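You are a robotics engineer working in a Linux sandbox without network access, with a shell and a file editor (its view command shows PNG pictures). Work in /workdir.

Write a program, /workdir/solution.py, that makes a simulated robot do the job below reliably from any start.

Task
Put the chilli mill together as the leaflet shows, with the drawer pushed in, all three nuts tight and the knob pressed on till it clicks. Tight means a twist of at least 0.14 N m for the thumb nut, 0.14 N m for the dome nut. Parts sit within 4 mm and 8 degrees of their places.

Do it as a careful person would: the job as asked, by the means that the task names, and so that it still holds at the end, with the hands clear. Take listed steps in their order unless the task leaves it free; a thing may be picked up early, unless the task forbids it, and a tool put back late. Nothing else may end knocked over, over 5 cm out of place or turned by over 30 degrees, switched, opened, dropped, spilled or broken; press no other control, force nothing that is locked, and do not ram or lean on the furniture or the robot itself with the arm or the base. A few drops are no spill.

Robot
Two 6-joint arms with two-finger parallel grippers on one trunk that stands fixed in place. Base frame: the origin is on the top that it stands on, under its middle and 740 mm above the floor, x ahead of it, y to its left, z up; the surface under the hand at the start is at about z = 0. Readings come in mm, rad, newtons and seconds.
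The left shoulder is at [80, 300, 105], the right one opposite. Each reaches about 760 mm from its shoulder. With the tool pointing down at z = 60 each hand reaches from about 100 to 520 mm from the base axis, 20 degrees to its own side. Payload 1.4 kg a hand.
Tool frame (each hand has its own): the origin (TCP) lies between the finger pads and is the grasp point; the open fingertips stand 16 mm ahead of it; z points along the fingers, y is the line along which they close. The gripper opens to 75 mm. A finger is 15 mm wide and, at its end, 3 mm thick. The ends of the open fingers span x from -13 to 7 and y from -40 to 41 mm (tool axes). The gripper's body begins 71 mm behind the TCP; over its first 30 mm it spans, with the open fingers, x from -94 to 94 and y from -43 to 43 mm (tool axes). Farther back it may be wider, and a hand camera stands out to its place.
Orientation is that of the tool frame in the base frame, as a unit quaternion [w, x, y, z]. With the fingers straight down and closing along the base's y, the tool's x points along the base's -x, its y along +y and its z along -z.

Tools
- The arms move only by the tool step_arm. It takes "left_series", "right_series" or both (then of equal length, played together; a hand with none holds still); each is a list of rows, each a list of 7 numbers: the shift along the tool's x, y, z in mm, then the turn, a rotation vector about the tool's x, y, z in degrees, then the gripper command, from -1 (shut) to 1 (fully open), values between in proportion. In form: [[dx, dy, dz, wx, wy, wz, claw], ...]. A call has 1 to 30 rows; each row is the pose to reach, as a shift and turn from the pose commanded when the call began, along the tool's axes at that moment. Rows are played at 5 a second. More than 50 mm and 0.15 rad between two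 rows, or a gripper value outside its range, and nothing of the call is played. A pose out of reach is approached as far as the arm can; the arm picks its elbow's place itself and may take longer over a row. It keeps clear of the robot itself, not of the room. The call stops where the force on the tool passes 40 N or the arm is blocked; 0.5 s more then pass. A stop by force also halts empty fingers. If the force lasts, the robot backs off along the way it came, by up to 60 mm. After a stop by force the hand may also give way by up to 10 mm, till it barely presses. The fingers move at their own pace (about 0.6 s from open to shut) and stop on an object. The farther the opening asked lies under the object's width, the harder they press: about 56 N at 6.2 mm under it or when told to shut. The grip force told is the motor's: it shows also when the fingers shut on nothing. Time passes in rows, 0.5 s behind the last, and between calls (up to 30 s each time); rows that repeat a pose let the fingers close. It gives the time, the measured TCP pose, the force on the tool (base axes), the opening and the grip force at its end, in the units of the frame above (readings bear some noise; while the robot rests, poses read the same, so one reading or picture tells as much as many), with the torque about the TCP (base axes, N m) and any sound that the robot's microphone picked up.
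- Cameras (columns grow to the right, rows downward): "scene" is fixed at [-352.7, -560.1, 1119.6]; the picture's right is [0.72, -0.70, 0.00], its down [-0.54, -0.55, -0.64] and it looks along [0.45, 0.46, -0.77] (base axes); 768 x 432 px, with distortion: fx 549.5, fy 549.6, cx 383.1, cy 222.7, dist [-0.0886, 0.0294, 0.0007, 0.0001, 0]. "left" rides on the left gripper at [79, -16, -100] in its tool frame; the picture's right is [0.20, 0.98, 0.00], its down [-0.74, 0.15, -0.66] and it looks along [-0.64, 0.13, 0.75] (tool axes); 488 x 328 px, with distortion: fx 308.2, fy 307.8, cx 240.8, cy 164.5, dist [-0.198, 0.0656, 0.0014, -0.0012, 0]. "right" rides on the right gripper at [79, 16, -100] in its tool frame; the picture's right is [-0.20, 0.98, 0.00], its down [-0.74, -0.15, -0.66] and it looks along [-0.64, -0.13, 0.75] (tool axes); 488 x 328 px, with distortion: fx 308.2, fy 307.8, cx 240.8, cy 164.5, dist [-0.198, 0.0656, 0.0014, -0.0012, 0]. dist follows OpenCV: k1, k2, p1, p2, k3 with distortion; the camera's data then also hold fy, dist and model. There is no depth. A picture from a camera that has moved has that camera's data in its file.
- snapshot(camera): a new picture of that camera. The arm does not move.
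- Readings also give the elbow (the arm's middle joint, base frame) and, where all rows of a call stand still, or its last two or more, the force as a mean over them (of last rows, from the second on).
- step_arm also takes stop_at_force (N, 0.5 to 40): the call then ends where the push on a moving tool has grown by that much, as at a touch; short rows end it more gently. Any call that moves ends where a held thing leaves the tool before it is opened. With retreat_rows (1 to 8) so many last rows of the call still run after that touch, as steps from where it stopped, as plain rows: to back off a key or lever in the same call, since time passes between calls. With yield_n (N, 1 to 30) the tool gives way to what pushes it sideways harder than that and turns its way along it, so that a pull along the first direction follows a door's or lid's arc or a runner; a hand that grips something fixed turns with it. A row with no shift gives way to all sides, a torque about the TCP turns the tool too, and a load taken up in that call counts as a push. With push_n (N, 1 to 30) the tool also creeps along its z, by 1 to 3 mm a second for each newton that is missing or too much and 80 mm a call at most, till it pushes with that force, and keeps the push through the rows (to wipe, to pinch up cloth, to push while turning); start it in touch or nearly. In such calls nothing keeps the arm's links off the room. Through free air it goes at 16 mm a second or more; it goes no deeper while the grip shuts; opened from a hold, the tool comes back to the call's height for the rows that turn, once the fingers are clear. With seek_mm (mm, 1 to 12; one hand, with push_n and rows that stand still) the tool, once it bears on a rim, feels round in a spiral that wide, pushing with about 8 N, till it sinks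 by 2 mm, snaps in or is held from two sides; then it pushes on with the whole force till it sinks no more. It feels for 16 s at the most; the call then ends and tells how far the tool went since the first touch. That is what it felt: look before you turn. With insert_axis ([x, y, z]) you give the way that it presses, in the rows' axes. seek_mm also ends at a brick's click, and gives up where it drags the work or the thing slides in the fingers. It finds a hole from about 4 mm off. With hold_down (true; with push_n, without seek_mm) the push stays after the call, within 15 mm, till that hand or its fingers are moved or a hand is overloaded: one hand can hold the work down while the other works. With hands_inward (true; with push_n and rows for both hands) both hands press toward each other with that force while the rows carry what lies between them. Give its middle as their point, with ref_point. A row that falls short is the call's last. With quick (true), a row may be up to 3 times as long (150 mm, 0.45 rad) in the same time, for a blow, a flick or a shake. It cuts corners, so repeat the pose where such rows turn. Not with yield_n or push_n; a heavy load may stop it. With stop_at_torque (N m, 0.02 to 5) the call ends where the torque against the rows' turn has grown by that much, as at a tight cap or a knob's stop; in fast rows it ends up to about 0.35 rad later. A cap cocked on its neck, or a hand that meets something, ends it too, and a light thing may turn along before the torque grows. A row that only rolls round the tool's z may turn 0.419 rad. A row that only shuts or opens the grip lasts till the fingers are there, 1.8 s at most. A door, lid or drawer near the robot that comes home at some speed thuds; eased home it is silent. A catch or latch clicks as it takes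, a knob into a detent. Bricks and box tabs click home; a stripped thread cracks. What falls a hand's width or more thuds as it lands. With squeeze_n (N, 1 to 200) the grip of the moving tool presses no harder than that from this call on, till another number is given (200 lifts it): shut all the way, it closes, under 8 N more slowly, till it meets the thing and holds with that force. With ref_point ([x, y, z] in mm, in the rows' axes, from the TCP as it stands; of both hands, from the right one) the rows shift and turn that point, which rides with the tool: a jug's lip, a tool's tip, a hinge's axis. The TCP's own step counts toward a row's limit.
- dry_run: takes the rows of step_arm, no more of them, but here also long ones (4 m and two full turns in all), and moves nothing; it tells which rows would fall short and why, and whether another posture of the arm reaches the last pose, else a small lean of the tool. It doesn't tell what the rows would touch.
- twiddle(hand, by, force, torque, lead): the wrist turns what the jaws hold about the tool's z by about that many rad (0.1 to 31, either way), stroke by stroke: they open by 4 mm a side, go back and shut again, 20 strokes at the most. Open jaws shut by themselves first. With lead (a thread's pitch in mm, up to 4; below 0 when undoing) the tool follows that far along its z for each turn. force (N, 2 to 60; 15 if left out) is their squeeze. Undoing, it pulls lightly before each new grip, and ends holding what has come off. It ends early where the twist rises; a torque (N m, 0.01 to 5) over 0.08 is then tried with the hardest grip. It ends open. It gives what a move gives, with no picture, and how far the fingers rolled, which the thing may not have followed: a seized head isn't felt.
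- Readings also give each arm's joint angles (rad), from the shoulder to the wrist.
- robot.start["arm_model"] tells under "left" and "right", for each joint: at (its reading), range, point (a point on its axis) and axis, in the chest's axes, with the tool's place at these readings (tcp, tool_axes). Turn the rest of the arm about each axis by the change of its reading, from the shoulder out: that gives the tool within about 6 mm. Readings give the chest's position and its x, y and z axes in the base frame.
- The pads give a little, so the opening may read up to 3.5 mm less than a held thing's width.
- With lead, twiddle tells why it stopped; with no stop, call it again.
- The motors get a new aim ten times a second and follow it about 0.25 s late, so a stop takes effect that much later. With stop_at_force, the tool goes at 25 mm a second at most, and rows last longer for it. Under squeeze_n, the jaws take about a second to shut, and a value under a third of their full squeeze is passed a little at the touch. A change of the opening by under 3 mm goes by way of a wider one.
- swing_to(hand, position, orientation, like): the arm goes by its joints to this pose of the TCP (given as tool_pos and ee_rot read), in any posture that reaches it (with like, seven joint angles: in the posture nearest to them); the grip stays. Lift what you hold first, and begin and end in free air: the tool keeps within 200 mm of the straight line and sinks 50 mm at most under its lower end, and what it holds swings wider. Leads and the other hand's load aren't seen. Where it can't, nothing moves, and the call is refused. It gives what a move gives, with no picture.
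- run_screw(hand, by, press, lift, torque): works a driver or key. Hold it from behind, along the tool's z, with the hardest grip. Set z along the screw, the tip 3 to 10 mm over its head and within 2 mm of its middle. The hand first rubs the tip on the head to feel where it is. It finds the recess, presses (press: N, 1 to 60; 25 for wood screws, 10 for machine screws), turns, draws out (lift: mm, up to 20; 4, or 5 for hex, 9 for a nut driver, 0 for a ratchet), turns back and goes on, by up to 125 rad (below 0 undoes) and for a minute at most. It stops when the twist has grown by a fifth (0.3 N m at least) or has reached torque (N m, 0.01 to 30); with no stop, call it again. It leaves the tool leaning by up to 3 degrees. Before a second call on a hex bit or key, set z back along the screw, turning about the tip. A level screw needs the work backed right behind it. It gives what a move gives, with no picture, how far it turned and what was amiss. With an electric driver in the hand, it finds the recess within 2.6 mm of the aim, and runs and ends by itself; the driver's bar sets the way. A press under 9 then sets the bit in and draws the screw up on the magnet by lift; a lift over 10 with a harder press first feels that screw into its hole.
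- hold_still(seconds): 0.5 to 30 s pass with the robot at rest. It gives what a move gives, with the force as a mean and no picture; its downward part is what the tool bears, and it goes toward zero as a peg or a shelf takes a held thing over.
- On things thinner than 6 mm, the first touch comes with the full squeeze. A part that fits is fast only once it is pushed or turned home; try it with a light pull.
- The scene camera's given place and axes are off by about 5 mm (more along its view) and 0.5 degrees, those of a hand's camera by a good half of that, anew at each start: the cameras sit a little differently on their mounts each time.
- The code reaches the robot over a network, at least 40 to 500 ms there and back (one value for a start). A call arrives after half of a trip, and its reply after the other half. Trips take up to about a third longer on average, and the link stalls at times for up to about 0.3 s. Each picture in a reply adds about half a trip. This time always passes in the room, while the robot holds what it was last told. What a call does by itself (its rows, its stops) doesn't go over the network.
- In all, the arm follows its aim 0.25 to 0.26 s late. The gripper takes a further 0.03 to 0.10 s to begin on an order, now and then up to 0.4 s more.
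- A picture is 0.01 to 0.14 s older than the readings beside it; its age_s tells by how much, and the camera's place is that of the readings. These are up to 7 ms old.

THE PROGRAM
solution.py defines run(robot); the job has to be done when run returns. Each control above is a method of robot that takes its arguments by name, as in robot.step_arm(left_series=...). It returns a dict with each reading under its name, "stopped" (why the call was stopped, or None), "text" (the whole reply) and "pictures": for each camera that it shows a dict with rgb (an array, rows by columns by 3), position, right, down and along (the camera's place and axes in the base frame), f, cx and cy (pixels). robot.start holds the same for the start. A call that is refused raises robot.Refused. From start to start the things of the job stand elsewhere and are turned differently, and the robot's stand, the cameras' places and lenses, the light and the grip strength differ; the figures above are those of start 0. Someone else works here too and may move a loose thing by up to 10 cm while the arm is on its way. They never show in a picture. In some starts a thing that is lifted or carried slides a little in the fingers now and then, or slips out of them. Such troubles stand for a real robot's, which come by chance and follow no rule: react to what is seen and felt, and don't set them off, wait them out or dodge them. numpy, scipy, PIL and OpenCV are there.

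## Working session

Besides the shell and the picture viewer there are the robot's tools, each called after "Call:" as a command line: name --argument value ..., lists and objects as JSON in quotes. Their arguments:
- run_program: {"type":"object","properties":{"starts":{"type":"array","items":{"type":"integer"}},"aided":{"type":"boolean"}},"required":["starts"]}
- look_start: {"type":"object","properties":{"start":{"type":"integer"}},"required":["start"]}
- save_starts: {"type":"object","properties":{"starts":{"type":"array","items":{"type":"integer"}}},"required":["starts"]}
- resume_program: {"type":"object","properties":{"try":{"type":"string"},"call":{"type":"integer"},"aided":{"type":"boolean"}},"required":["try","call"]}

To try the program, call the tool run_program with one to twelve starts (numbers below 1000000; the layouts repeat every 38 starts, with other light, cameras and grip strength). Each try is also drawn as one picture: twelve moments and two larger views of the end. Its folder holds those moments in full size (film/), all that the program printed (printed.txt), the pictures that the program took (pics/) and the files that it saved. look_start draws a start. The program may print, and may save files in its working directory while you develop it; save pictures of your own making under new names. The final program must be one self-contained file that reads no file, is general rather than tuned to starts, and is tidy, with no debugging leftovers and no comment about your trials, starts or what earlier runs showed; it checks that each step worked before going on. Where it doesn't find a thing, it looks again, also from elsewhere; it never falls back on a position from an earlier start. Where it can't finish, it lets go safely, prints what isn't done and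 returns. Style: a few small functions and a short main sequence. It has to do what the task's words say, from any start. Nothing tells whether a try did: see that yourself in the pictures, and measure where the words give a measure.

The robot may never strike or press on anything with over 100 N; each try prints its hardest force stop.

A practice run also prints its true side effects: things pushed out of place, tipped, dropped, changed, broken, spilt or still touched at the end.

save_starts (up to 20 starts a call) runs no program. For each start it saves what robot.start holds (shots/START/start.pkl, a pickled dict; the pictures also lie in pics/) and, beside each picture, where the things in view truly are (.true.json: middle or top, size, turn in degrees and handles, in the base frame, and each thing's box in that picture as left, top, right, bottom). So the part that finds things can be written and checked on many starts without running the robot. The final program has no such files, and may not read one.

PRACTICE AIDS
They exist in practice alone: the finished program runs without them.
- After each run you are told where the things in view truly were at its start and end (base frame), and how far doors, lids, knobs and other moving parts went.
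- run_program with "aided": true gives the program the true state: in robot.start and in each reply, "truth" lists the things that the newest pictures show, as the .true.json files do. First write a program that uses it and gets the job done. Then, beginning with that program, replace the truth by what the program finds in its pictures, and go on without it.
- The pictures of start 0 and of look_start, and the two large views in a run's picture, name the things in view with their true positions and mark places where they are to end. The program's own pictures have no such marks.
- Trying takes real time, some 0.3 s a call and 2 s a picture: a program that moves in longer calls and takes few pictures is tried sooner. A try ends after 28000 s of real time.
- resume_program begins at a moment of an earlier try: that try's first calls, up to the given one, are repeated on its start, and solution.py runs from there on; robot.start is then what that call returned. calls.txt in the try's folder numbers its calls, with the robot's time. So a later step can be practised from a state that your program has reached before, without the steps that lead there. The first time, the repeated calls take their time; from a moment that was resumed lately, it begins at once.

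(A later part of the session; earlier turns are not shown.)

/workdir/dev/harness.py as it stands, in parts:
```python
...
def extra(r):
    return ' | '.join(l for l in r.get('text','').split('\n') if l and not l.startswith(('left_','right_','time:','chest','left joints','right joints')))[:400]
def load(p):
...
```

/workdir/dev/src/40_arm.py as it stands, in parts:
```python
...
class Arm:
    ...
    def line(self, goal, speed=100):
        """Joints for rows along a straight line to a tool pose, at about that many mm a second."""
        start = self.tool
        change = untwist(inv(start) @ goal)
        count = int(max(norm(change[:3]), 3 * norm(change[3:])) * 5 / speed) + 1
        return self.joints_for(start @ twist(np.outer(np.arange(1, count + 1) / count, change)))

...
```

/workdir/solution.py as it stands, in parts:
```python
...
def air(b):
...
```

Call:
run_program --starts '[2,6,7,19,8,11,20,29,3,4]' --aided true

```text
start 2: the program ran to its end; ended at 221 s after 116 calls; force stops 0; side effects: ml spindle is still touched; picture: runs/012_start2/film.png
truly, at the start (base frame, mm): mill drawer middle [251.0, 361.0, 31.0], turned 146.0 degrees; burr spindle middle [395.0, 155.0, 71.0], turned -90.0 degrees; burr ring middle [476.0, -4.0, 19.0], turned -162.0 degrees; mill hopper middle [402.0, -289.0, 39.0], turned -103.0 degrees; hopper lid middle [433.0, 277.0, 21.0], turned -7.0 degrees; spacer ring middle [170.0, 251.0, 14.0], turned -100.0 degrees; mill crank middle [294.0, -123.0, 23.0], turned 18.0 degrees; thumb nut middle [203.0, 56.0, 18.0], turned -167.0 degrees; thumb nut middle [491.0, -154.0, 18.0], turned 8.0 degrees; dome nut middle [208.0, -303.0, 20.0], turned -158.0 degrees; crank knob middle [297.0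, -207.0, 28.0], turned 51.0 degrees; brown drumette middle [270.0, -438.0, 18.0], turned -176.0 degrees; yellow drumette middle [270.0, -499.0, 19.0], turned -2.0 degrees; oblong dish middle [270.0, -500.0, 6.0], turned 180.0 degrees; mill case middle [310.0, 10.0, 59.0], turned -90.0 degrees; white prep board middle [335.0, 10.0, 5.0], turned -90.0 degrees
truly, at the end (base frame, mm): mill drawer middle [251.0, 361.0, 31.0], turned 146.0 degrees; burr spindle middle [315.0, 10.0, 137.0], turned -93.0 degrees; burr ring middle [476.0, -4.0, 19.0], turned -162.0 degrees; mill hopper middle [402.0, -289.0, 39.0], turned -103.0 degrees; hopper lid middle [433.0, 277.0, 21.0], turned -7.0 degrees; spacer ring middle [170.0, 251.0, 13.0], turned -101.0 degrees; mill crank middle [294.0, -123.0, 23.0], turned 18.0 degrees; thumb nut middle [203.0, 56.0, 18.0], turned -167.0 degrees; thumb nut middle [491.0, -154.0, 18.0], turned 8.0 degrees; dome nut middle [208.0, -303.0, 20.0], turned -158.0 degrees; crank knob middle [297.0, -207.0, 28.0], turned 51.0 degrees; mill case middle [310.0, 10.0, 59.0], turned -90.0 degrees; white prep board middle [335.0, 10.0, 5.0], turned -90.0 degrees; brown drumette middle [270.0, -438.0, 18.0], turned -176.0 degrees; leaflet middle [615.0, 10.0, 133.0], turned -90.0 degrees; yellow drumette middle [270.0, -499.0, 19.0], turned -2.0 degrees
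calls 116 sim 221 real 563 cpu 12

start 6: the program ran to its end; ended at 256 s after 121 calls; force stops 0; side effects: ml spindle is still touched; picture: runs/012_start6/film.png
truly, at the start (base frame, mm): mill drawer middle [224.0, 374.0, 31.0], turned -101.0 degrees; burr spindle middle [395.0, 205.0, 71.0], turned -90.0 degrees; burr ring middle [211.0, -72.0, 19.0], turned -168.0 degrees; mill hopper middle [342.0, -140.0, 39.0], turned 178.0 degrees; hopper lid middle [458.0, 162.0, 21.0], turned -96.0 degrees; spacer ring middle [302.0, 274.0, 16.0], turned 115.0 degrees; mill crank middle [246.0, -301.0, 23.0], turned 45.0 degrees; thumb nut middle [146.0, 47.0, 8.0], turned 13.0 degrees; thumb nut middle [480.0, -130.0, 18.0], turned 100.0 degrees; dome nut middle [268.0, -214.0, 20.0], turned -111.0 degrees; crank knob middle [152.0, -82.0, 18.0], turned -84.0 degrees; yellow drumette middle [270.0, -449.0, 19.0], turned -2.0 degrees; oblong dish middle [270.0, -450.0, 6.0], turned 180.0 degrees; mill case middle [310.0, 60.0, 59.0], turned -90.0 degrees; white prep board middle [335.0, 60.0, 5.0], turned -90.0 degrees; red drumette middle [270.0, -512.0, 18.0], turned 176.0 degrees
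truly, at the end (base frame, mm): mill drawer middle [224.0, 374.0, 31.0], turned -101.0 degrees; burr spindle middle [316.0, 60.0, 137.0], turned -96.0 degrees; burr ring middle [211.0, -72.0, 19.0], turned -167.0 degrees; mill hopper middle [342.0, -140.0, 39.0], turned 178.0 degrees; hopper lid middle [458.0, 162.0, 21.0], turned -96.0 degrees; spacer ring middle [302.0, 274.0, 16.0], turned 115.0 degrees; mill crank middle [246.0, -301.0, 23.0], turned 45.0 degrees; thumb nut middle [146.0, 47.0, 8.0], turned 13.0 degrees; thumb nut middle [480.0, -130.0, 18.0], turned 100.0 degrees; dome nut middle [268.0, -214.0, 20.0], turned -111.0 degrees; crank knob middle [152.0, -82.0, 18.0], turned -84.0 degrees; mill case middle [310.0, 60.0, 59.0], turned -90.0 degrees; white prep board middle [335.0, 60.0, 5.0], turned -90.0 degrees; brown drumette middle [270.0, -388.0, 18.0], turned -176.0 degrees; yellow drumette middle [270.0, -449.0, 19.0], turned -2.0 degrees; oblong dish middle [270.0, -450.0, 6.0], turned 180.0 degrees
calls 121 sim 255 real 578 cpu 11

start 7: the program crashed; ended at 59 s after 38 calls; force stops 0; side effects: none; picture: runs/012_start7/film.png
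truly, at the start (base frame, mm): mill drawer middle [188.0, 354.0, 31.0], turned -141.0 degrees; burr spindle middle [395.0, 155.0, 71.0], turned -90.0 degrees; burr ring middle [164.0, -52.0, 16.0], turned -122.0 degrees; mill hopper middle [400.0, -282.0, 39.0], turned 30.0 degrees; hopper lid middle [182.0, 161.0, 21.0], turned 162.0 degrees; spacer ring middle [144.0, 22.0, 6.0], turned -82.0 degrees; mill crank middle [144.0, -168.0, 19.0], turned 165.0 degrees; thumb nut middle [214.0, -304.0, 18.0], turned 11.0 degrees; thumb nut middle [124.0, -242.0, 8.0], turned -88.0 degrees; dome nut middle [422.0, -178.0, 20.0], turned 5.0 degrees; crank knob middle [482.0, -131.0, 28.0], turned -141.0 degrees; brown drumette middle [270.0, -438.0, 18.0], turned -176.0 degrees; yellow drumette middle [270.0, -499.0, 19.0], turned -2.0 degrees; oblong dish middle [270.0, -500.0, 6.0], turned 180.0 degrees; mill case middle [310.0, 10.0, 59.0], turned -90.0 degrees; white prep board middle [335.0, 10.0, 5.0], turned -90.0 degrees
truly, at the end (base frame, mm): mill drawer middle [188.0, 354.0, 31.0], turned -141.0 degrees; burr spindle middle [321.0, -42.0, 96.0], turned 11.0 degrees; burr ring middle [164.0, -52.0, 16.0], turned -122.0 degrees; mill hopper middle [400.0, -282.0, 39.0], turned 30.0 degrees; spacer ring middle [144.0, 22.0, 6.0], turned -82.0 degrees; mill crank middle [144.0, -168.0, 19.0], turned 165.0 degrees; thumb nut middle [214.0, -304.0, 18.0], turned 11.0 degrees; thumb nut middle [124.0, -242.0, 8.0], turned -88.0 degrees; dome nut middle [422.0, -178.0, 20.0], turned 5.0 degrees; crank knob middle [482.0, -131.0, 28.0], turned -141.0 degrees; mill case middle [310.0, 10.0, 59.0], turned -90.0 degrees; white prep board middle [335.0, 10.0, 5.0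], turned -90.0 degrees; brown drumette middle [270.0, -438.0, 18.0], turned -176.0 degrees; yellow drumette middle [270.0, -499.0, 19.0], turned -2.0 degrees; leaflet middle [615.0, 10.0, 133.0], turned -90.0 degrees; oblong dish middle [270.0, -500.0, 6.0], turned 180.0 degrees
calls 38 sim 59 real 122 cpu 5
Traceback (most recent call last):
  File "solution.py", line 10, in run
    else: calib(b); trials(b,b.case.pose,JOBS[H.START])
                    ~~~~~~^^^^^^^^^^^^^^^^^^^^^^^^^^^^^
  File "solution.py", line 41, in trials
    a.reach(a.tool_at(start),2,tries=1); o0=see(); n=int((o0[2]+3)/3)+1; zs=np.linspace(o0[2],-3,n+1)[1:]
                                                     ~~~^^^^^^^^^^^^^
ValueError: cannot convert float NaN to integer

start 19: the program crashed; ended at 48 s after 30 calls; force stops 0; side effects: ml spindle is still touched; picture: runs/012_start19/film.png
truly, at the start (base frame, mm): mill drawer middle [257.0, 358.0, 31.0], turned -178.0 degrees; burr spindle middle [395.0, 155.0, 71.0], turned -90.0 degrees; burr ring middle [195.0, 115.0, 19.0], turned 38.0 degrees; mill hopper middle [420.0, -253.0, 39.0], turned -65.0 degrees; hopper lid middle [302.0, 171.0, 21.0], turned 92.0 degrees; spacer ring middle [463.0, 93.0, 16.0], turned 173.0 degrees; mill crank middle [300.0, -224.0, 23.0], turned -126.0 degrees; thumb nut middle [374.0, -119.0, 18.0], turned -158.0 degrees; thumb nut middle [479.0, -104.0, 18.0], turned 135.0 degrees; dome nut middle [163.0, -188.0, 10.0], turned 162.0 degrees; crank knob middle [240.0, -310.0, 28.0], turned 22.0 degrees; yellow drumette middle [270.0, -499.0, 19.0], turned -2.0 degrees; oblong dish middle [270.0, -500.0, 6.0], turned 180.0 degrees; mill case middle [310.0, 10.0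, 59.0], turned -90.0 degrees; white prep board middle [335.0, 10.0, 5.0], turned -90.0 degrees; red drumette middle [270.0, -562.0, 18.0], turned 176.0 degrees
truly, at the end (base frame, mm): mill drawer middle [257.0, 358.0, 31.0], turned -178.0 degrees; burr spindle middle [340.0, -18.0, 152.0], turned -93.0 degrees; burr ring middle [195.0, 115.0, 19.0], turned 38.0 degrees; mill hopper middle [420.0, -253.0, 39.0], turned -65.0 degrees; spacer ring middle [463.0, 93.0, 16.0], turned 173.0 degrees; mill crank middle [300.0, -224.0, 23.0], turned -126.0 degrees; thumb nut middle [374.0, -119.0, 18.0], turned -158.0 degrees; thumb nut middle [479.0, -104.0, 18.0], turned 135.0 degrees; dome nut middle [163.0, -188.0, 10.0], turned 162.0 degrees; crank knob middle [240.0, -310.0, 28.0], turned 22.0 degrees; mill case middle [310.0, 10.0, 59.0], turned -90.0 degrees; white prep board middle [335.0, 10.0, 5.0], turned -90.0 degrees; brown drumette middle [270.0, -438.0, 18.0], turned -176.0 degrees; leaflet middle [615.0, 10.0, 133.0], turned -90.0 degrees; yellow drumette middle [270.0, -499.0, 19.0], turned -2.0 degrees; oblong dish middle [270.0, -500.0, 6.0], turned 180.0 degrees
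calls 30 sim 47 real 73 cpu 5
Traceback (most recent call last):
  File "solution.py", line 10, in run
    else: calib(b); trials(b,b.case.pose,JOBS[H.START])
                    ~~~~~~^^^^^^^^^^^^^^^^^^^^^^^^^^^^^
  File "solution.py", line 41, in trials
    a.reach(a.tool_at(start),2,tries=1); o0=see(); n=int((o0[2]+3)/3)+1; zs=np.linspace(o0[2],-3,n+1)[1:]
                                                     ~~~^^^^^^^^^^^^^
ValueError: cannot convert float NaN to integer

start 8: the program ran to its end; ended at 238 s after 122 calls; force stops 0; side effects: ml case is still touched; ml ring is still touched; picture: runs/012_start8/film.png
truly, at the start (base frame, mm): mill drawer middle [277.0, 405.0, 29.0], turned -69.0 degrees; burr spindle middle [395.0, 155.0, 71.0], turned -90.0 degrees; burr ring middle [290.0, -151.0, 19.0], turned 107.0 degrees; mill hopper middle [357.0, -278.0, 39.0], turned 171.0 degrees; hopper lid middle [462.0, 181.0, 21.0], turned -112.0 degrees; spacer ring middle [430.0, 66.0, 16.0], turned 12.0 degrees; mill crank middle [137.0, 127.0, 19.0], turned 163.0 degrees; thumb nut middle [181.0, 7.0, 18.0], turned 87.0 degrees; thumb nut middle [145.0, -119.0, 8.0], turned -154.0 degrees; dome nut middle [177.0, -286.0, 20.0], turned 175.0 degrees; crank knob middle [236.0, -367.0, 28.0], turned 46.0 degrees; brown drumette middle [270.0, -438.0, 18.0], turned -176.0 degrees; oblong dish middle [270.0, -500.0, 6.0], turned 180.0 degrees; mill case middle [310.0, 10.0, 59.0], turned -90.0 degrees; white prep board middle [335.0, 10.0, 5.0], turned -90.0 degrees; leaflet middle [615.0, 10.0, 133.0], turned -90.0 degrees
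truly, at the end (base frame, mm): mill drawer middle [277.0, 405.0, 29.0], turned -69.0 degrees; burr spindle middle [395.0, 155.0, 71.0], turned -90.0 degrees; burr ring middle [316.0, 9.0, 91.0], turned 90.0 degrees; mill hopper middle [357.0, -278.0, 39.0], turned 171.0 degrees; hopper lid middle [462.0, 181.0, 21.0], turned -112.0 degrees; spacer ring middle [430.0, 66.0, 16.0], turned 12.0 degrees; mill crank middle [137.0, 127.0, 19.0], turned 163.0 degrees; thumb nut middle [181.0, 7.0, 18.0], turned 87.0 degrees; thumb nut middle [145.0, -119.0, 8.0], turned -154.0 degrees; dome nut middle [177.0, -286.0, 20.0], turned 175.0 degrees; mill case middle [310.0, 10.0, 59.0], turned -90.0 degrees; white prep board middle [335.0, 10.0, 5.0], turned -90.0 degrees; leaflet middle [615.0, 10.0, 133.0], turned -90.0 degrees
calls 122 sim 238 real 570 cpu 11

start 11: the program ran to its end; ended at 243 s after 114 calls; force stops 0; side effects: ml case is still touched; ml ring is still touched; picture: runs/012_start11/film.png
truly, at the start (base frame, mm): mill drawer middle [290.0, 188.0, 31.0], turned 162.0 degrees; burr spindle middle [395.0, 155.0, 71.0], turned -90.0 degrees; burr ring middle [149.0, 147.0, 9.0], turned -19.0 degrees; mill hopper middle [431.0, -209.0, 39.0], turned -102.0 degrees; hopper lid middle [421.0, 250.0, 21.0], turned 50.0 degrees; spacer ring middle [109.0, 65.0, 6.0], turned 60.0 degrees; mill crank middle [218.0, -193.0, 23.0], turned -145.0 degrees; thumb nut middle [165.0, -297.0, 11.0], turned -176.0 degrees; thumb nut middle [205.0, -81.0, 18.0], turned 89.0 degrees; dome nut middle [490.0, -43.0, 20.0], turned 109.0 degrees; crank knob middle [123.0, -219.0, 18.0], turned -76.0 degrees; brown drumette middle [270.0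, -438.0, 18.0], turned -176.0 degrees; oblong dish middle [270.0, -500.0, 6.0], turned 180.0 degrees; mill case middle [310.0, 10.0, 59.0], turned -90.0 degrees; white prep board middle [335.0, 10.0, 5.0], turned -90.0 degrees; leaflet middle [618.0, -7.0, 133.0], turned -90.0 degrees
truly, at the end (base frame, mm): mill drawer middle [290.0, 188.0, 31.0], turned 162.0 degrees; burr spindle middle [395.0, 155.0, 71.0], turned -90.0 degrees; burr ring middle [314.0, 9.0, 92.0], turned 0.0 degrees; mill hopper middle [431.0, -209.0, 39.0], turned -102.0 degrees; hopper lid middle [421.0, 250.0, 21.0], turned 50.0 degrees; spacer ring middle [109.0, 65.0, 6.0], turned 60.0 degrees; mill crank middle [218.0, -193.0, 23.0], turned -145.0 degrees; thumb nut middle [165.0, -297.0, 11.0], turned -177.0 degrees; thumb nut middle [205.0, -81.0, 18.0], turned 88.0 degrees; dome nut middle [490.0, -43.0, 20.0], turned 109.0 degrees; crank knob middle [123.0, -219.0, 18.0], turned -76.0 degrees; mill case middle [310.0, 10.0, 59.0], turned -90.0 degrees; white prep board middle [335.0, 10.0, 5.0], turned -90.0 degrees; brown drumette middle [270.0, -438.0, 18.0], turned -176.0 degrees; leaflet middle [618.0, -7.0, 133.0], turned -90.0 degrees; yellow drumette middle [270.0, -499.0, 19.0], turned -2.0 degrees
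calls 114 sim 243 real 572 cpu 11

start 20: the program crashed; ended at 28 s after 13 calls; force stops 0; side effects: none; picture: runs/012_start20/film.png
truly, at the start (base frame, mm): mill drawer middle [229.0, 354.0, 31.0], turned 27.0 degrees; burr spindle middle [395.0, 205.0, 71.0], turned -90.0 degrees; burr ring middle [152.0, 242.0, 14.0], turned 117.0 degrees; mill hopper middle [423.0, -270.0, 39.0], turned -28.0 degrees; hopper lid middle [457.0, 89.0, 21.0], turned -89.0 degrees; spacer ring middle [459.0, 190.0, 16.0], turned 57.0 degrees; mill crank middle [153.0, -4.0, 19.0], turned 47.0 degrees; thumb nut middle [214.0, -238.0, 18.0], turned -70.0 degrees; thumb nut middle [191.0, 70.0, 18.0], turned 65.0 degrees; dome nut middle [432.0, -103.0, 20.0], turned -59.0 degrees; crank knob middle [248.0, -310.0, 28.0], turned 51.0 degrees; brown drumette middle [270.0, -388.0, 18.0], turned -176.0 degrees; yellow drumette middle [270.0, -449.0, 19.0], turned -2.0 degrees; oblong dish middle [270.0, -450.0, 6.0], turned 180.0 degrees; mill case middle [310.0, 60.0, 59.0], turned -90.0 degrees; white prep board middle [335.0, 60.0, 5.0], turned -90.0 degrees
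truly, at the end (base frame, mm): mill drawer middle [229.0, 354.0, 31.0], turned 28.0 degrees; burr spindle middle [395.0, 205.0, 71.0], turned -90.0 degrees; burr ring middle [152.0, 242.0, 14.0], turned 117.0 degrees; mill hopper middle [424.0, -177.0, 39.0], turned -31.0 degrees; hopper lid middle [457.0, 89.0, 21.0], turned -89.0 degrees; spacer ring middle [459.0, 190.0, 16.0], turned 57.0 degrees; mill crank middle [153.0, -4.0, 19.0], turned 47.0 degrees; thumb nut middle [214.0, -238.0, 18.0], turned -70.0 degrees; thumb nut middle [191.0, 70.0, 18.0], turned 65.0 degrees; dome nut middle [432.0, -103.0, 20.0], turned -59.0 degrees; crank knob middle [248.0, -310.0, 28.0], turned 51.0 degrees; brown drumette middle [270.0, -388.0, 18.0], turned -176.0 degrees; yellow drumette middle [270.0, -449.0, 19.0], turned -2.0 degrees; oblong dish middle [270.0, -450.0, 6.0], turned 180.0 degrees; red drumette middle [270.0, -512.0, 18.0], turned 176.0 degrees; mill case middle [310.0, 60.0, 59.0], turned -90.0 degrees
calls 13 sim 28 real 39 cpu 3
Traceback (most recent call last):
  File "solution.py", line 10, in run
    else: calib(b); trials(b,b.case.pose,JOBS[H.START])
                    ~~~~~~^^^^^^^^^^^^^^^^^^^^^^^^^^^^^
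  File "solution.py", line 28, in trials
    part,c,a=get(b,kind,C@move(*seat),30); E=c.goal@move(z=entry-seat[2]); rng=np.random.default_rng(H.START)
             ~~~^^^^^^^^^^^^^^^^^^^^^^^^^
  File "/workdir/dev/exp.py", line 23, in get
    a=c.arm; a.set_opening(part.kind.width+26); travel(b,a,move(z=15)@part.pose@c.tool@move(z=-40))
                                                ~~~~~~^^^^^^^^^^^^^^^^^^^^^^^^^^^^^^^^^^^^^^^^^^^^^
  File "/workdir/dev/mill.py", line 792, in travel
    arm.follow(bench.route(arm, arm.joints_for(tool)))
               ~~~~~~~~~~~^^^^^^^^^^^^^^^^^^^^^^^^^^^
  File "/workdir/dev/mill.py", line 758, in route
    raise Trouble('there is no free way for the %s arm' % arm.side)
mill.Trouble: there is no free way for the right arm

start 29: the program ran to its end; ended at 213 s after 117 calls; force stops 1, the hardest at 40 N; side effects: ml case is still touched; ml ring is still touched; picture: runs/012_start29/film.png
truly, at the start (base frame, mm): mill drawer middle [265.0, 323.0, 31.0], turned 71.0 degrees; burr spindle middle [395.0, 155.0, 71.0], turned -90.0 degrees; burr ring middle [442.0, 235.0, 19.0], turned -116.0 degrees; mill hopper middle [448.0, -168.0, 39.0], turned 93.0 degrees; hopper lid middle [144.0, 208.0, 11.0], turned 178.0 degrees; spacer ring middle [325.0, 139.0, 16.0], turned -161.0 degrees; mill crank middle [158.0, -1.0, 20.0], turned -129.0 degrees; thumb nut middle [336.0, 198.0, 18.0], turned -77.0 degrees; thumb nut middle [165.0, -194.0, 10.0], turned 13.0 degrees; dome nut middle [271.0, -216.0, 20.0], turned -14.0 degrees; crank knob middle [233.0, -135.0, 28.0], turned 19.0 degrees; oblong dish middle [270.0, -500.0, 6.0], turned 180.0 degrees; mill case middle [310.0, 10.0, 59.0],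 turned -90.0 degrees; white prep board middle [335.0, 10.0, 5.0], turned -90.0 degrees; red drumette middle [270.0, -562.0, 18.0], turned 176.0 degrees; leaflet middle [615.0, 10.0, 133.0], turned -90.0 degrees
truly, at the end (base frame, mm): mill drawer middle [265.0, 323.0, 31.0], turned 71.0 degrees; burr spindle middle [395.0, 155.0, 71.0], turned -90.0 degrees; burr ring middle [315.0, 10.0, 93.0], turned 180.0 degrees; mill hopper middle [448.0, -168.0, 39.0], turned 93.0 degrees; hopper lid middle [144.0, 208.0, 11.0], turned 178.0 degrees; mill crank middle [158.0, -1.0, 20.0], turned -129.0 degrees; thumb nut middle [165.0, -194.0, 10.0], turned 14.0 degrees; dome nut middle [271.0, -216.0, 20.0], turned -14.0 degrees; crank knob middle [233.0, -135.0, 28.0], turned 19.0 degrees; mill case middle [310.0, 10.0, 59.0], turned -90.0 degrees; white prep board middle [335.0, 10.0, 5.0], turned -90.0 degrees; brown drumette middle [270.0, -438.0, 18.0], turned -176.0 degrees; leaflet middle [615.0, 10.0, 133.0], turned -90.0 degrees; oblong dish middle [270.0, -500.0, 6.0], turned 180.0 degrees; red drumette middle [270.0, -562.0, 18.0], turned 176.0 degrees; dip tub middle [310.0, -700.0, 17.0], turned -90.0 degrees
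calls 117 sim 213 real 513 cpu 10

start 3: the program ran to its end; ended at 322 s after 184 calls; force stops 0; side effects: none; picture: runs/012_start3/film.png
truly, at the start (base frame, mm): mill drawer middle [356.0, 293.0, 31.0], turned -19.0 degrees; burr spindle middle [395.0, 155.0, 71.0], turned -90.0 degrees; burr ring middle [426.0, 21.0, 19.0], turned 124.0 degrees; mill hopper middle [413.0, -183.0, 39.0], turned -13.0 degrees; hopper lid middle [136.0, 112.0, 11.0], turned 91.0 degrees; spacer ring middle [445.0, 148.0, 16.0], turned 170.0 degrees; mill crank middle [240.0, -268.0, 23.0], turned -57.0 degrees; thumb nut middle [188.0, 11.0, 18.0], turned 27.0 degrees; thumb nut middle [438.0, -76.0, 18.0], turned 5.0 degrees; dome nut middle [142.0, -85.0, 10.0], turned 4.0 degrees; crank knob middle [402.0, -328.0, 28.0], turned -103.0 degrees; yellow drumette middle [270.0, -499.0, 19.0], turned -2.0 degrees; oblong dish middle [270.0, -500.0, 6.0], turned 180.0 degrees; mill case middle [310.0, 10.0, 59.0], turned -90.0 degrees; white prep board middle [335.0, 10.0, 5.0], turned -90.0 degrees; red drumette middle [270.0, -562.0, 18.0], turned 176.0 degrees
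truly, at the end (base frame, mm): mill drawer middle [356.0, 293.0, 31.0], turned -19.0 degrees; burr spindle middle [395.0, 155.0, 71.0], turned -90.0 degrees; burr ring middle [426.0, 21.0, 19.0], turned 124.0 degrees; mill hopper middle [413.0, -183.0, 39.0], turned -13.0 degrees; hopper lid middle [136.0, 112.0, 11.0], turned 91.0 degrees; spacer ring middle [445.0, 148.0, 16.0], turned 170.0 degrees; mill crank middle [240.0, -268.0, 23.0], turned -57.0 degrees; thumb nut middle [188.0, 11.0, 18.0], turned 27.0 degrees; thumb nut middle [438.0, -76.0, 18.0], turned 5.0 degrees; dome nut middle [142.0, -85.0, 10.0], turned 4.0 degrees; crank knob middle [402.0, -328.0, 28.0], turned -103.0 degrees; mill case middle [310.0, 10.0, 59.0], turned -90.0 degrees; white prep board middle [335.0, 10.0, 5.0], turned -90.0 degrees; brown drumette middle [270.0, -438.0, 18.0], turned -176.0 degrees; yellow drumette middle [270.0, -499.0, 19.0], turned -2.0 degrees; oblong dish middle [270.0, -500.0, 6.0], turned 180.0 degrees
calls 184 sim 322 real 336 cpu 2

start 4: the program ran to its end; ended at 330 s after 184 calls; force stops 0; side effects: none; picture: runs/012_start4/film.png
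truly, at the start (base frame, mm): mill drawer middle [210.0, 434.0, 31.0], turned 62.0 degrees; burr spindle middle [395.0, 255.0, 71.0], turned -90.0 degrees; burr ring middle [125.0, 119.0, 9.0], turned 165.0 degrees; mill hopper middle [415.0, -95.0, 39.0], turned -56.0 degrees; hopper lid middle [450.0, 184.0, 21.0], turned -116.0 degrees; spacer ring middle [128.0, 227.0, 6.0], turned 56.0 degrees; mill crank middle [137.0, -180.0, 13.0], turned 114.0 degrees; thumb nut middle [269.0, -40.0, 18.0], turned 104.0 degrees; thumb nut middle [195.0, 94.0, 18.0], turned -23.0 degrees; dome nut middle [125.0, -10.0, 10.0], turned -137.0 degrees; crank knob middle [209.0, -214.0, 28.0], turned -61.0 degrees; brown drumette middle [270.0, -338.0, 18.0], turned -176.0 degrees; mill case middle [310.0, 110.0, 59.0], turned -90.0 degrees; oblong dish middle [270.0, -400.0, 6.0], turned 180.0 degrees; white prep board middle [335.0, 110.0, 5.0], turned -90.0 degrees; red drumette middle [270.0, -462.0, 18.0], turned 176.0 degrees
truly, at the end (base frame, mm): mill drawer middle [210.0, 434.0, 31.0], turned 62.0 degrees; burr spindle middle [395.0, 255.0, 71.0], turned -90.0 degrees; burr ring middle [125.0, 119.0, 9.0], turned 165.0 degrees; mill hopper middle [415.0, -95.0, 39.0], turned -56.0 degrees; hopper lid middle [450.0, 184.0, 21.0], turned -116.0 degrees; spacer ring middle [128.0, 227.0, 6.0], turned 56.0 degrees; mill crank middle [137.0, -180.0, 13.0], turned 114.0 degrees; thumb nut middle [269.0, -40.0, 18.0], turned 104.0 degrees; thumb nut middle [195.0, 94.0, 18.0], turned -23.0 degrees; dome nut middle [125.0, -10.0, 10.0], turned -137.0 degrees; crank knob middle [209.0, -214.0, 28.0], turned -61.0 degrees; mill case middle [310.0, 110.0, 59.0], turned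 -90.0 degrees; white prep board middle [335.0, 110.0, 5.0], turned -90.0 degrees; oblong dish middle [270.0, -400.0, 6.0], turned 180.0 degrees; red drumette middle [270.0, -462.0, 18.0], turned 176.0 degrees; leaflet middle [615.0, 110.0, 133.0], turned -90.0 degrees
calls 184 sim 330 real 337 cpu 2
```

```bash
cd /workdir; for s in 2 6 8 11 29; do echo == $s; sed 's/grip.*//' runs/012_start$s/res.txt | tr -s ' '; tail -1 runs/012_start$s/res.txt | sed 's/.*grip/grip/'; done; for s in 7 19; do echo == $s; cat runs/012_start$s/res.txt; tail -12 runs/012_start$s/out.txt | cut -c1-170; done
```

```text
== 2
0 IN hover [ 4.26 -1.02 8. -0.34 9.89] end [-0.12 -2.34 -6.3 -0.67 1.58] read -6.9 w 11.1 
1 out hover [-0.91 10.55 6.89 1.1 2.91] end [-0.95 9.34 7.02 0.16 2.09] read 6.5 w 11.1 
2 IN hover [-1.4 -0.14 13.29 -0.89 0.31] end [ 0.74 -2.49 -6.81 0.48 0.87] read -7.0 w 11.1 
3 IN hover [-2.03 6.82 9.14 0.31 3.06] end [ 0.24 -2.63 -5.85 -0.74 2.95] read -7.2 w 11.1 
0 IN hover [-1.83 7.45 10.12 0.42 11.98] end [ 0.39 -3.34 -6.21 -1.21 1.13] read -6.8 w 11.1 
1 out hover [ 2.46 4.2 14.49 0.13 1.26] end [-1.78 6.13 6.83 0.46 2.43] read 6.8 w 11.1 
2 IN hover [ 4.03 0.73 10.14 -0.13 0.25] end [ 0.5 -3.06 -6.58 -0.24 1.06] read -6.5 w 11.1 
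3 IN hover [ 0.7 3.41 9.8 -0.04 1.28] end [ 0.74 -3. -6.47 -0.47 0.68] read -7.3 w 11.1 
0 IN hover [ 1.71 5.11 11.75 -0.08 11.08] end [ 0.54 -3.15 -6.58 -0.31 0.99] read -6.7 w 11.1 
1 IN hover [ 1.81 6.03 12.24 0.55 1.72] end [ 1.29 -2.94 -6.55 -0.16 0.79] read -6.3 w 11.1 
2 IN hover [ 0.79 3.13 12.73 -0.03 1.31] end [ 0.67 -3.18 -6.44 0.32 1.22] read -6.9 w 11.1 
3 IN hover [ 1.57 3.52 10.5 0.33 1.77] end [ 1.31 -3.75 -6.26 -0.37 0.57] read -7.2 w 11.1 
0 IN hover [ 0.02 8.02 8.5 0.13 11.23] end [ 0.78 -3.63 -6.17 -0.19 1.07] read -6.5 w 11.1 
1 IN hover [-0.44 3.53 14.88 0.16 1.01] end [ 0.61 -0.76 -4.78 -0.13 1.27] read -4.3 w 11.1 
2 IN hover [-0.89 2.46 10.78 0.33 2.62] end [-0.01 0.67 -3.5 0.32 0.31] read -4.6 w 11.1 
3 IN hover [ 3.8 1.36 10.57 0.79 1.65] end [-0.11 0.4 -4.27 0.16 1.02] read -5.7 w 11.1 
grip [-1.88 11.81 10.11 14.37  2.45  2.02]
== 6
0 IN hover [-2.43 1.7 14.68 1.84 9.01] end [ 1.23 -0.34 -6.83 0.92 0.84] read -5.6 w 11.0 
1 out hover [-0.6 1.98 9.6 0.49 0.62] end [-0.13 -1.36 -0.94 -0.45 0.95] read -0.1 w 11.0 
2 IN hover [ 0.5 1.6 10.79 -0.2 0.28] end [ 1.25 0.15 -6.81 -0.03 0.65] read -5.8 w 11.0 
3 IN hover [ 0.59 1.6 10.61 1.22 0.2 ] end [ 1.02 -0.02 -6.79 -0.36 0.57] read -5.4 w 11.0 
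0 IN hover [-0.36 1.77 15.99 -0.55 9.2 ] end [-0.87 -0.64 -6.85 -0.13 0.93] read -5.3 w 11.0 
1 out hover [ 0.97 -0.21 11.3 0.31 1.61] end [ 0.27 -2.36 -0.75 -0.45 1.32] read -0.0 w 11.0 
2 IN hover [-1.6 1.86 12.82 -0.05 0.85] end [ 1.26 0.53 -6.48 -0.01 0.41] read -5.5 w 11.0 
3 IN hover [ 0.12 1.57 11.83 -0.03 0.17] end [ 1.16 0.08 -6.58 -0.07 0.82] read -5.3 w 11.0 
0 IN hover [ 0.29 0.93 12.73 0. 9.74] end [ 0.94 -0.42 -6.47 0.05 0.7 ] read -5.7 w 11.0 
1 out hover [-0.93 1.37 11.98 -0.14 0.26] end [-0.07 -1.24 -0.72 -0.58 1.32] read 0.1 w 11.0 
2 IN hover [-1.86 2.61 13.3 0.19 0.86] end [ 0.76 0.24 -6.44 0.05 0.43] read -5.0 w 11.0 
3 IN hover [-2.37 1.55 13.91 -0.25 0.8 ] end [-1.21 0.44 -6.77 -0.4 1.07] read -5.2 w 11.0 
0 IN hover [ 2.03 2.24 11.89 0.65 8.09] end [-1.5 -0.59 -6.53 -0.14 1.16] read -5.1 w 11.0 
1 out hover [ 0.04 2.61 11.79 -0.15 1.83] end [-0.12 -1.4 -0.09 -0.41 1.54] read 0.2 w 11.0 
2 IN hover [-1.87 2.88 12.27 0.04 1.15] end [ 0.54 0.49 -5.49 -0.42 0.68] read -4.6 w 11.0 
3 IN hover [ 1.99 1.15 12.86 0.05 0.35] end [ 0.67 -0.03 -5.74 -0.09 0.62] read -4.7 w 11.0 
grip [-1.13  0.32  3.4   0.36 -2.1   4.17]
== 8
0 out hover [-0.54 -1.21 10.14 0.47 7.29] end [-0.64 -2.24 0.66 -0.1 0.25] read -0.3 w 35.5 
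1 out hover [-0.5 0.54 3.4 -0.07 0.35] end [ 0.22 -1.68 0.94 0.13 0.76] read 0.7 w 35.5 
2 IN hover [-3.28 2.55 0.6 0.01 0.73] end [ 0.19 -0.42 -7.05 -0.33 0.57] read -7.0 w 35.5 
3 IN hover [-0.25 0.39 6.13 0.11 0.77] end [ 0.21 -0.6 -7.08 -0.18 0.85] read -7.0 w 35.5 
0 IN hover [-1.27 -3.29 5.59 -0.28 0.75] end [-0.15 -0.59 -6.63 0.2 0.31] read -8.0 w 35.5 
1 IN hover [-0.24 -1.13 4.25 -0.26 0.32] end [-0.42 -0.61 -6.76 0.11 0.27] read -6.6 w 35.5 
2 IN hover [-1.84 -1.03 3.85 -0.13 0.58] end [-0. -0.64 -6.97 -0.11 0.71] read -6.2 w 35.5 
3 IN hover [-0.35 3.36 5.54 0.29 0.83] end [ 0.22 -0.67 -7.01 -0.28 0.79] read -7.0 w 35.5 
0 IN hover [ 0.24 -1.96 7.78 -0.36 0.65] end [-0.29 -0.59 -6.63 0.35 0.63] read -7.8 w 35.5 
1 IN hover [-1.07 -0.58 3.96 -0.1 0.5 ] end [-0.4 -0.68 -6.73 0.28 0.4 ] read -6.5 w 35.5 
2 IN hover [ 0.94 3.04 7.36 -0.14 0.94] end [ 0.07 -0.66 -6.94 -0.13 0.68] read -6.3 w 35.5 
3 IN hover [ 0.35 0.18 5.02 -0.31 0.64] end [ 0.24 -0.61 -6.95 -0.24 0.89] read -6.5 w 35.5 
0 out hover [-0.33 -0.54 9.16 0.07 7.11] end [-0.51 -2.48 0.73 0.01 0.16] read 0.6 w 35.5 
1 IN hover [-1.86 -1.51 1.75 0.08 0.77] end [-0.75 -0.67 -6.61 -0.04 0.38] read -6.6 w 35.5 
2 IN hover [ 0.63 1.63 6.01 -0.1 1.06] end [-0.01 -0.56 -6.93 -0.23 0.75] read -6.5 w 35.5 
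3 IN hover [-0.24 1.16 1.82 0.18 0.43] end [ 0.25 -0.51 -6.89 -0.32 0.89] read -6.5 w 35.5 
grip [ 0.02  2.56  0.31 -1.3  -0.57 -0.53]
== 11
0 out hover [1.34 0.53 6.16 0.04 0.93] end [ 2.46 1.62 -0.55 -0.18 1.39] read -1.6 w 35.4 
1 IN hover [0.47 1.68 2.92 0.27 0.55] end [ 0.22 -0.57 -7.29 0.43 0.77] read -7.7 w 35.4 
2 IN hover [ 0.18 1.63 4.11 -0.33 0.73] end [-0.76 -0.48 -7.11 0.27 0.94] read -8.8 w 35.4 
3 IN hover [-0.59 0.49 3.75 -0.4 0.57] end [ 0.13 -0.53 -7.52 0.47 0.43] read -8.6 w 35.4 
0 IN hover [0.1 2.33 5.91 0.67 0.96] end [-0.07 -0.04 -5.83 -0.13 0.15] read -7.3 w 35.4 
1 IN hover [2.22 1.51 4.64 0.2 0.66] end [-0.15 -0.29 -7.57 0.06 0.23] read -7.5 w 35.4 
2 IN hover [ 2.04 -0.85 7.37 0.4 1.91] end [-0.33 -0.21 -7.49 0.15 0.51] read -6.5 w 35.4 
3 IN hover [3. 0.95 4.66 0.43 1.01] end [-0.09 -0.15 -7.62 -0.02 0.3 ] read -7.4 w 35.4 
0 IN hover [-0.39 -2.87 7.49 0.26 6.93] end [-0.15 -0.11 -7.54 -0.12 0.65] read -8.2 w 35.4 
1 IN hover [-0.9 2.32 4.8 0.14 1.08] end [ 0.08 -0.07 -7.63 -0.12 0.36] read -8.8 w 35.4 
2 IN hover [1.69 0.44 2.63 0.17 0.58] end [-0.11 -0.17 -7.54 0.15 0.25] read -7.7 w 35.4 
3 IN hover [1.68 1.64 5.29 0.13 0.66] end [-0.17 -0.17 -7.46 0.07 0.24] read -7.4 w 35.4 
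0 out hover [-1.02 1.14 7.13 0.33 0.69] end [-1.21 1.24 -0.64 -0.18 0.16] read -1.5 w 35.4 
1 IN hover [ 0.99 0.83 2.05 -0.19 0.38] end [ 0.14 -0.15 -7.61 -0.18 0.33] read -7.4 w 35.4 
2 IN hover [ 1.22 -1.63 5.25 0.31 0.8 ] end [-0.08 -0.1 -7.6 -0.31 0.47] read -7.1 w 35.4 
3 IN hover [1.1 1.44 3.58 0.46 0.3 ] end [-0.28 -0.21 -7.41 0.13 0.29] read -7.5 w 35.4 
grip [ 0.45  1.05  0.57 -0.32 -0.62  0.47]
== 29
0 out hover [-0.34 2.4 4.15 0.43 0.85] end [ 4.15 -4.3 0.01 -0.05 1.57] read -0.6 w 35.1 
1 IN hover [-1.86 -0. 2.53 0.24 0.54] end [ 0.27 -0.98 -6.49 -0.19 0.55] read -6.7 w 35.1 
2 IN hover [ 2.39 1.68 1.75 -0.21 0.86] end [-0.79 -0.88 -6.4 -0.31 0.4 ] read -5.5 w 35.1 
3 IN hover [ 1.75 -0.78 5.73 -0.04 0.74] end [ 0.04 -1.17 -6.42 -0.14 0.21] read -5.6 w 35.1 
0 IN hover [2.17 0.2 5.57 0.7 6.72] end [-0.12 -0.28 -6.59 -0.29 0.47] read -6.3 w 35.1 
1 IN hover [ 0.36 -0.4 3.45 0.42 0.19] end [-0.26 -0.26 -6.55 -0.39 0.41] read -7.0 w 35.1 
2 IN hover [6.7 3.08 3.57 0.5 0.74] end [-0.62 -0.19 -6.39 -0.37 0.52] read -6.2 w 35.1 
3 IN hover [0.54 1.01 2.79 0.08 0.27] end [-0.43 -1.12 -6.4 -0.22 0.58] read -5.8 w 35.1 
0 out hover [ 4.15 -3.33 4.98 0.99 6.5 ] end [ 1.79 -1.37 -0.59 -0.11 0.99] read -1.0 w 35.1 
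1 IN hover [0.61 0.83 3.25 0.04 0.13] end [ 0.27 -0.1 -6.46 -0.23 0.25] read -6.8 w 35.1 
2 IN hover [ 1.25 2.58 -0.17 0.01 0.44] end [ 0.02 -1.13 -5.09 0.33 4.08] read -5.0 w 35.1 
3 IN hover [0.9 0.11 8.56 0.2 0.5 ] end [-0.42 -0.5 -6.46 -0.51 0.3 ] read -5.8 w 35.1 
0 out hover [ 6.54 -0.45 5.21 0.82 6.45] end [ 3.28 -0.02 -0.07 -0.27 1.29] read -0.6 w 35.1 
1 IN hover [-1.07 2.32 4.53 -0.15 0.4 ] end [ 0.36 -0.14 -6.45 -0.04 0.27] read -6.8 w 35.1 
2 IN hover [3.6 0.65 1.6 0.45 0.39] end [-0.53 -0.6 -6.44 -0.38 0.13] read -5.5 w 35.1 
3 IN hover [ 0.65 -0.74 2.31 0.17 0.33] end [ 0.06 -0.95 -6.3 -0.21 0.36] read -5.9 w 35.1 
grip [-2.45  0.26  2.08  0.36 -0.09  0.13]
== 7
0 IN  hover [ 8.19 -4.68  9.15 -0.52  8.76] end [ 0.41 -1.03 -5.39 -0.44  0.67] read -6.2 w 11.2 grip [ 0.39 -1.93  1.22 -3.44 -0.61 -2.61]
1 out hover [ 0.14  1.26 14.52 -0.09  0.72] end [-0.85  0.89  0.37  0.17  0.63] read 0.4 w 11.2 grip [ 0.17 -1.54  1.35 -3.46 -0.49 -2.56]
[21 31s]    sight left s0.56 l2084 [-0.53 -0.3  -0.26  0.08 -0.17 -0.21]
[21 31s]    fit spindle s0.57 l495 [ 1.03  0.04 -1.28 -0.06 -1.33  1.42] at [390.64 153.    34.  ] lean 1.5 yaw -1.8
[21 31s] taken tcp [391.87 156.58  95.82] w 11.20 F [] T [] load [390.64 153.    34.  ] lean 1.5
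[23 34s]    sight left s0.77 l757 [-1.93  1.26 -0.8  -0.23 -0.37 -0.04]
[23 34s]    fit spindle s0.56 l499 [ 0.28 -0.07 -0.45  0.12 -0.26  0.22] at [307.78  16.77  94.54] lean 2.5 yaw -0.6
[27 38s]    sight left s0.78 l764 [-0.15 -1.16 -1.72  0.07 -0.15 -0.08]
[30 46s]    sight left s0.77 l748 [-0.09  1.56 -0.47 -0.13 -0.11 -0.14]
[30 46s]    TRUTH burr spindle [315.0, 8.0, 137.0] -87.00 2
[32 47s]    sight left s0.77 l798 [ 0.07 -1.22  0.36  0.07  0.18  0.11]
[35 56s]    sight left s0.80 l831 [-0.51  1.06 -0.02 -0.11 -0.25 -0.06]
[35 56s]    TRUTH burr spindle [314.0, 10.0, 143.0] -87.00 2
[38 59s]    sight left s0.80 l833 [-0.39 -1.11  0.25  0.17  0.04  0.16]
== 19
[11 18s]    sight right s0.60 l1315 [ 0.71  0.25 -1.11  0.07  0.11  0.02]
[12 22s] plan ['spindle'] -> left 0.0 tilt 15 az -60
[15 27s]    sight left s0.60 l1864 [ 0.01 -1.42 -2.58 -0.19  0.42  0.27]
[15 27s]    fit spindle s0.57 l575 [ 2.13 -3.62 -2.92 -0.37  0.21  1.16] at [396.92 150.98   7.08] lean 0.4 yaw 1.2
[18 30s]    sight left s0.50 l1482 [ 1.44 -0.81  0.42  0.06  0.26 -0.12]
[18 30s]    fit spindle s0.58 l634 [ 1.03 -0.2   0.75 -0.02 -0.39 -1.07] at [398.35 150.75   7.84] lean 0.4 yaw 0.1
[24 39s]    sight left s0.55 l1765 [ 0.09 -0.06 -1.68 -0.05 -0.02 -0.04]
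[24 39s]    fit spindle s0.52 l468 [-0.27  0.45 -0.21  0.43  0.25  0.55] at [394.01 152.42  32.69] lean 1.5 yaw -0.5
[24 39s] taken tcp [393.8  154.27  95.52] w 10.90 F [] T [] load [394.01 152.42  32.69] lean 1.5
[26 42s]    sight left s0.70 l1182 [-2.15  0.63  0.06  0.1  -0.2   0.13]
[26 42s]    fit spindle s0.43 l486 [ 0.82 -0.17 -1.07 -1.06 -0.79 -2.91] at [310.56  14.55  99.55] lean 0.7 yaw 3.0
[30 47s]    sight left s0.79 l838 [-0.25 -2.26 -1.08  0.05 -0.02  0.04]
```

```bash
cd /workdir; cat > /tmp/air.py <<'E'
import pickle,numpy as np,cv2
np.set_printoptions(precision=1,suppress=True,linewidth=170)
im=np.full((600,1500,3),255,np.uint8); col=[(255,0,0),(0,150,0),(0,0,255),(0,150,200)]
for si,s in enumerate((3,4)):
    out=pickle.load(open(f'/workdir/runs/012_start{s}/air.pkl','rb')); dd={}
    for side,mode,sg,amp,q0,tgt,q in out:
        c=col[si*2+(side=='left')]
        if mode=='dither': dd.setdefault((side,tuple(amp)),[]).append((q-tgt)*1000); continue
        for j in range(6):
            x0,y0=j*250,280 if mode=='pulse' else 580
            cv2.circle(im,(int(x0+(amp[j]-.7)*(140 if mode=='pulse' else 200)),int(y0-sg[j]*(q-q0)[j]*8000)),2,c,-1 if sg[j]>0 else 1)
    for k,v in dd.items(): print(s,k[0],np.array(k[1]),'mean',np.mean(v,0),'sd',np.std(v,0))
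for y0 in (280,580):
    for v in (0,10,20,30): cv2.line(im,(0,y0-v*8),(1500,y0-v*8),(200,200,200))
    for j in range(6):
        for a in (1,1.5,2):
            x=int(j*250+(a-.7)*(140 if y0==280 else 200))
            if x<j*250+250: cv2.putText(im,str(a),(x-5,y0+15),0,.4,(0,0,0))
cv2.imwrite('/tmp/a.png',im)
E
python /tmp/air.py
```

```text
3 left [1.8 1.  1. ] mean [ 0.6  2.9  2.4  1.1  1.5 -0.7] sd [1.5 1.2 2.1 0.6 1.2 0.7]
3 left [1.5 1.1 1. ] mean [1.2 2.8 1.5 0.5 2.5 0.5] sd [1.3 1.1 1.7 0.9 1.1 1.3]
3 left [2.  0.8 2. ] mean [ 2.2  3.8  1.6 -1.5  2.3  1.6] sd [1.8 1.5 3.4 2.8 1.6 1.1]
3 right [1.8 1.  1. ] mean [-0.9  2.3  1.8  1.7 -0.4 -1. ] sd [1.2 2.  1.5 0.7 1.9 2.1]
3 right [1.5 1.1 1. ] mean [-1.6  2.2  1.6  1.1  0.4 -1.2] sd [2.2 1.8 1.4 1.5 1.3 1.2]
3 right [2.  0.8 2. ] mean [-2.3  7.3 -1.2  1.5 -2.8 -1.8] sd [1.2 1.5 1.4 1.2 1.2 1.1]
4 left [1.8 1.  1. ] mean [ 0.5  1.3  3.2  2.3  2.  -0.3] sd [0.9 1.2 2.5 0.9 1.6 1.2]
4 left [1.5 1.1 1. ] mean [ 0.   0.6  4.7  1.9  1.4 -0.2] sd [1.8 1.  3.5 1.  2.7 1.9]
4 left [2.  0.8 2. ] mean [1.5 4.8 2.5 0.3 1.6 0.5] sd [1.2 1.4 2.8 1.8 1.3 1.4]
4 right [1.8 1.  1. ] mean [ 0.7  1.9  0.5  2.3 -0.6 -0.4] sd [2.4 1.8 1.3 1.3 2.  1.6]
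4 right [1.5 1.1 1. ] mean [-0.1  0.2  1.5  1.2 -0.6 -0.7] sd [1.4 2.6 0.8 1.5 1.9 0.6]
4 right [2.  0.8 2. ] mean [-0.4  5.7  2.2  1.5 -0.3  0.4] sd [1.7 2.2 2.3 0.7 2.1 2. ]
```

View /tmp/a.png

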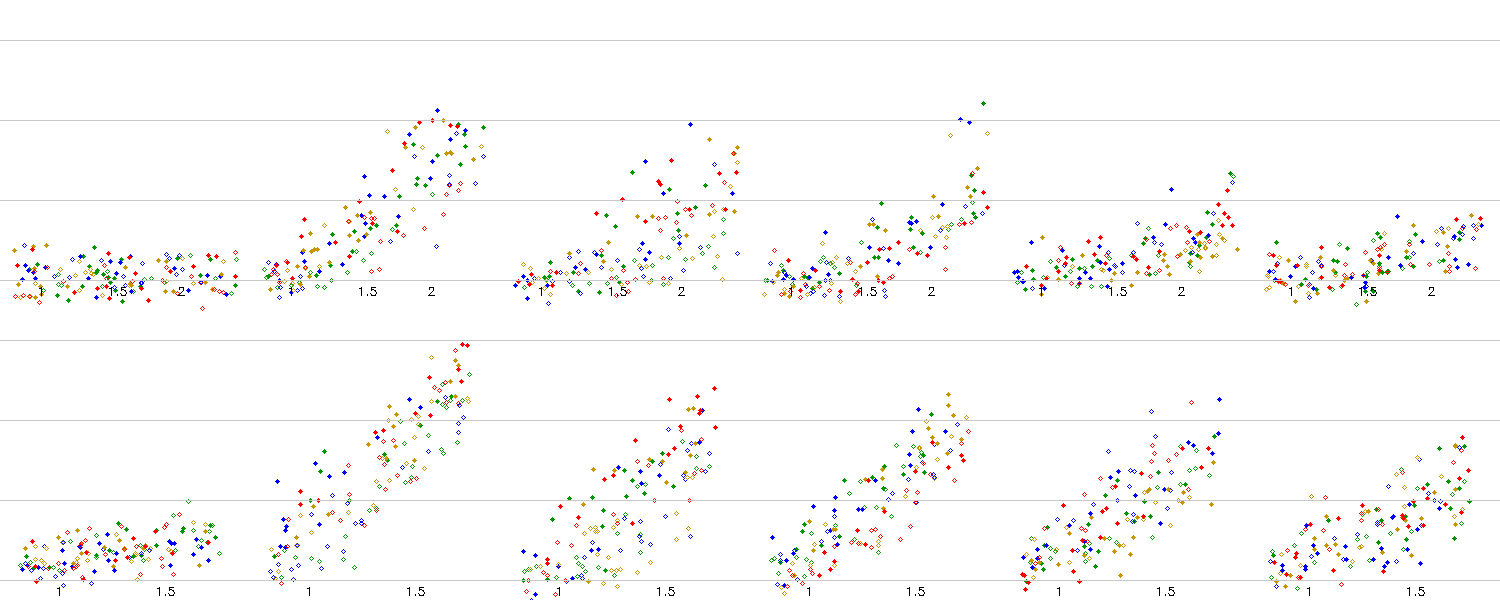

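```bash
cd /workdir; python - <<'E'
import cv2,numpy as np,glob
ims=[]
for s,ids in ((7,(32,35,38)),(19,(24,26,30))):
    for i in ids:
        im=cv2.imread(f'runs/012_start{s}/ov/{i:03d}.jpg'); ims.append(cv2.resize(im,(537,361),interpolation=cv2.INTER_AREA))
cv2.imwrite('/tmp/a.png',np.vstack([np.hstack(ims[:3]),np.hstack(ims[3:])]))
E
python - <<'E'
import sys; sys.path.insert(0,'/workdir/dev')
import harness as H
for s,lo in ((7,33),(19,25)):
    L=H.load(f'/workdir/runs/012_start{s}')
    for i,(n,k,r,_) in enumerate(L):
        if i>=lo and n!='snapshot': print(s,i,n,len(k.get('left_series',[])),r['time'],r['left_tool_pos'],r['left_width'],r['left_gripper_force'],r['stopped'],H.extra(r))
print(L[-2][2]['text']); print(L[-2][2].keys())
E
```

```text
7 33 step_arm 30 53.6 [319.1, 25.6, 143.0] 11.2 52.0 None 
7 34 step_arm 8 55.8 [318.9, 26.2, 142.5] 11.2 51.6 None 
7 36 step_arm 2 57.0 [320.4, 25.2, 157.2] 11.2 51.5 None 
7 37 step_arm 7 59.0 [315.0, 27.8, 151.5] 0.0 38.3 None 
19 25 step_arm 10 42.2 [312.8, 19.2, 162.4] 10.9 49.7 None 
19 27 step_arm 1 43.6 [316.9, 16.1, 157.5] 10.9 49.8 None 
19 28 step_arm 6 45.4 [342.2, -14.9, 154.9] 10.9 50.0 None 
19 29 step_arm 6 47.3 [342.1, -13.6, 154.7] 10.9 50.1 None 
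time: 47.3
left_tool_pos: [342.1, -13.6, 154.7]
left_ee_rot: [0.081, 0.535, 0.84, -0.033]
left_contact_force: [1.2, -0.5, 5.0]
left_mean force: [1.51, 0.08, 2.94]
left_wrist_torque: [0.0, -0.08, -0.03]
left_width: 10.9
left_gripper_force: 50.1
left_joint angles: [0.86, 0.679, 0.0, 0.773, 1.517, 1.555, -0.272]
left_elbow: [181.5, 156.9, 308.8]
right_tool_pos: [298.6, -331.1, 256.1]
right_ee_rot: [0.241, 0.003, 0.97, 0.012]
right_contact_force: [1.2, -0.9, 1.0]
right_mean force: [0.58, -0.1, 1.63]
right_wrist_torque: [-0.01, 0.06, 0.04]
right_width: 75.2
right_gripper_force: 0.0
right_joint angles: [-0.175, -0.26, 0.0, 1.532, 1.391, 1.468, -0.143]
right_elbow: [11.4, -292.0, 361.5]
left joints allow a turn about the tool's z of: [1.745, -2.269]
chest position: [-0.1, -0.0, 105.0]
chest axes: [[1.0, 0.0, 0.0], [0.0, 1.0, 0.0], [0.0, 0.0, 1.0]]
dict_keys(['stopped', 'text', 'time', 'left_tool_pos', 'left_ee_rot', 'left_contact_force', 'left_mean force', 'left_wrist_torque', 'left_width', 'left_gripper_force', 'left_joint angles', 'left_elbow', 'right_tool_pos', 'right_ee_rot', 'right_contact_force', 'right_mean force', 'right_wrist_torque', 'right_width', 'right_gripper_force', 'right_joint angles', 'right_elbow', "left joints allow a turn about the tool's z of", 'chest position', 'chest axes', 'truth', 'pictures'])[ WARN:0@0.012] global loadsave.cpp:275 findDecoder imread_('runs/012_start7/ov/032.jpg'): can't open/read file: check file path/integrity
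Traceback (most recent call last):
  File "<stdin>", line 5, in <module>
cv2.error: OpenCV(4.12.0) /io/opencv/modules/imgproc/src/resize.cpp:4208: error: (-215:Assertion failed) !ssize.empty() in function 'resize'
```

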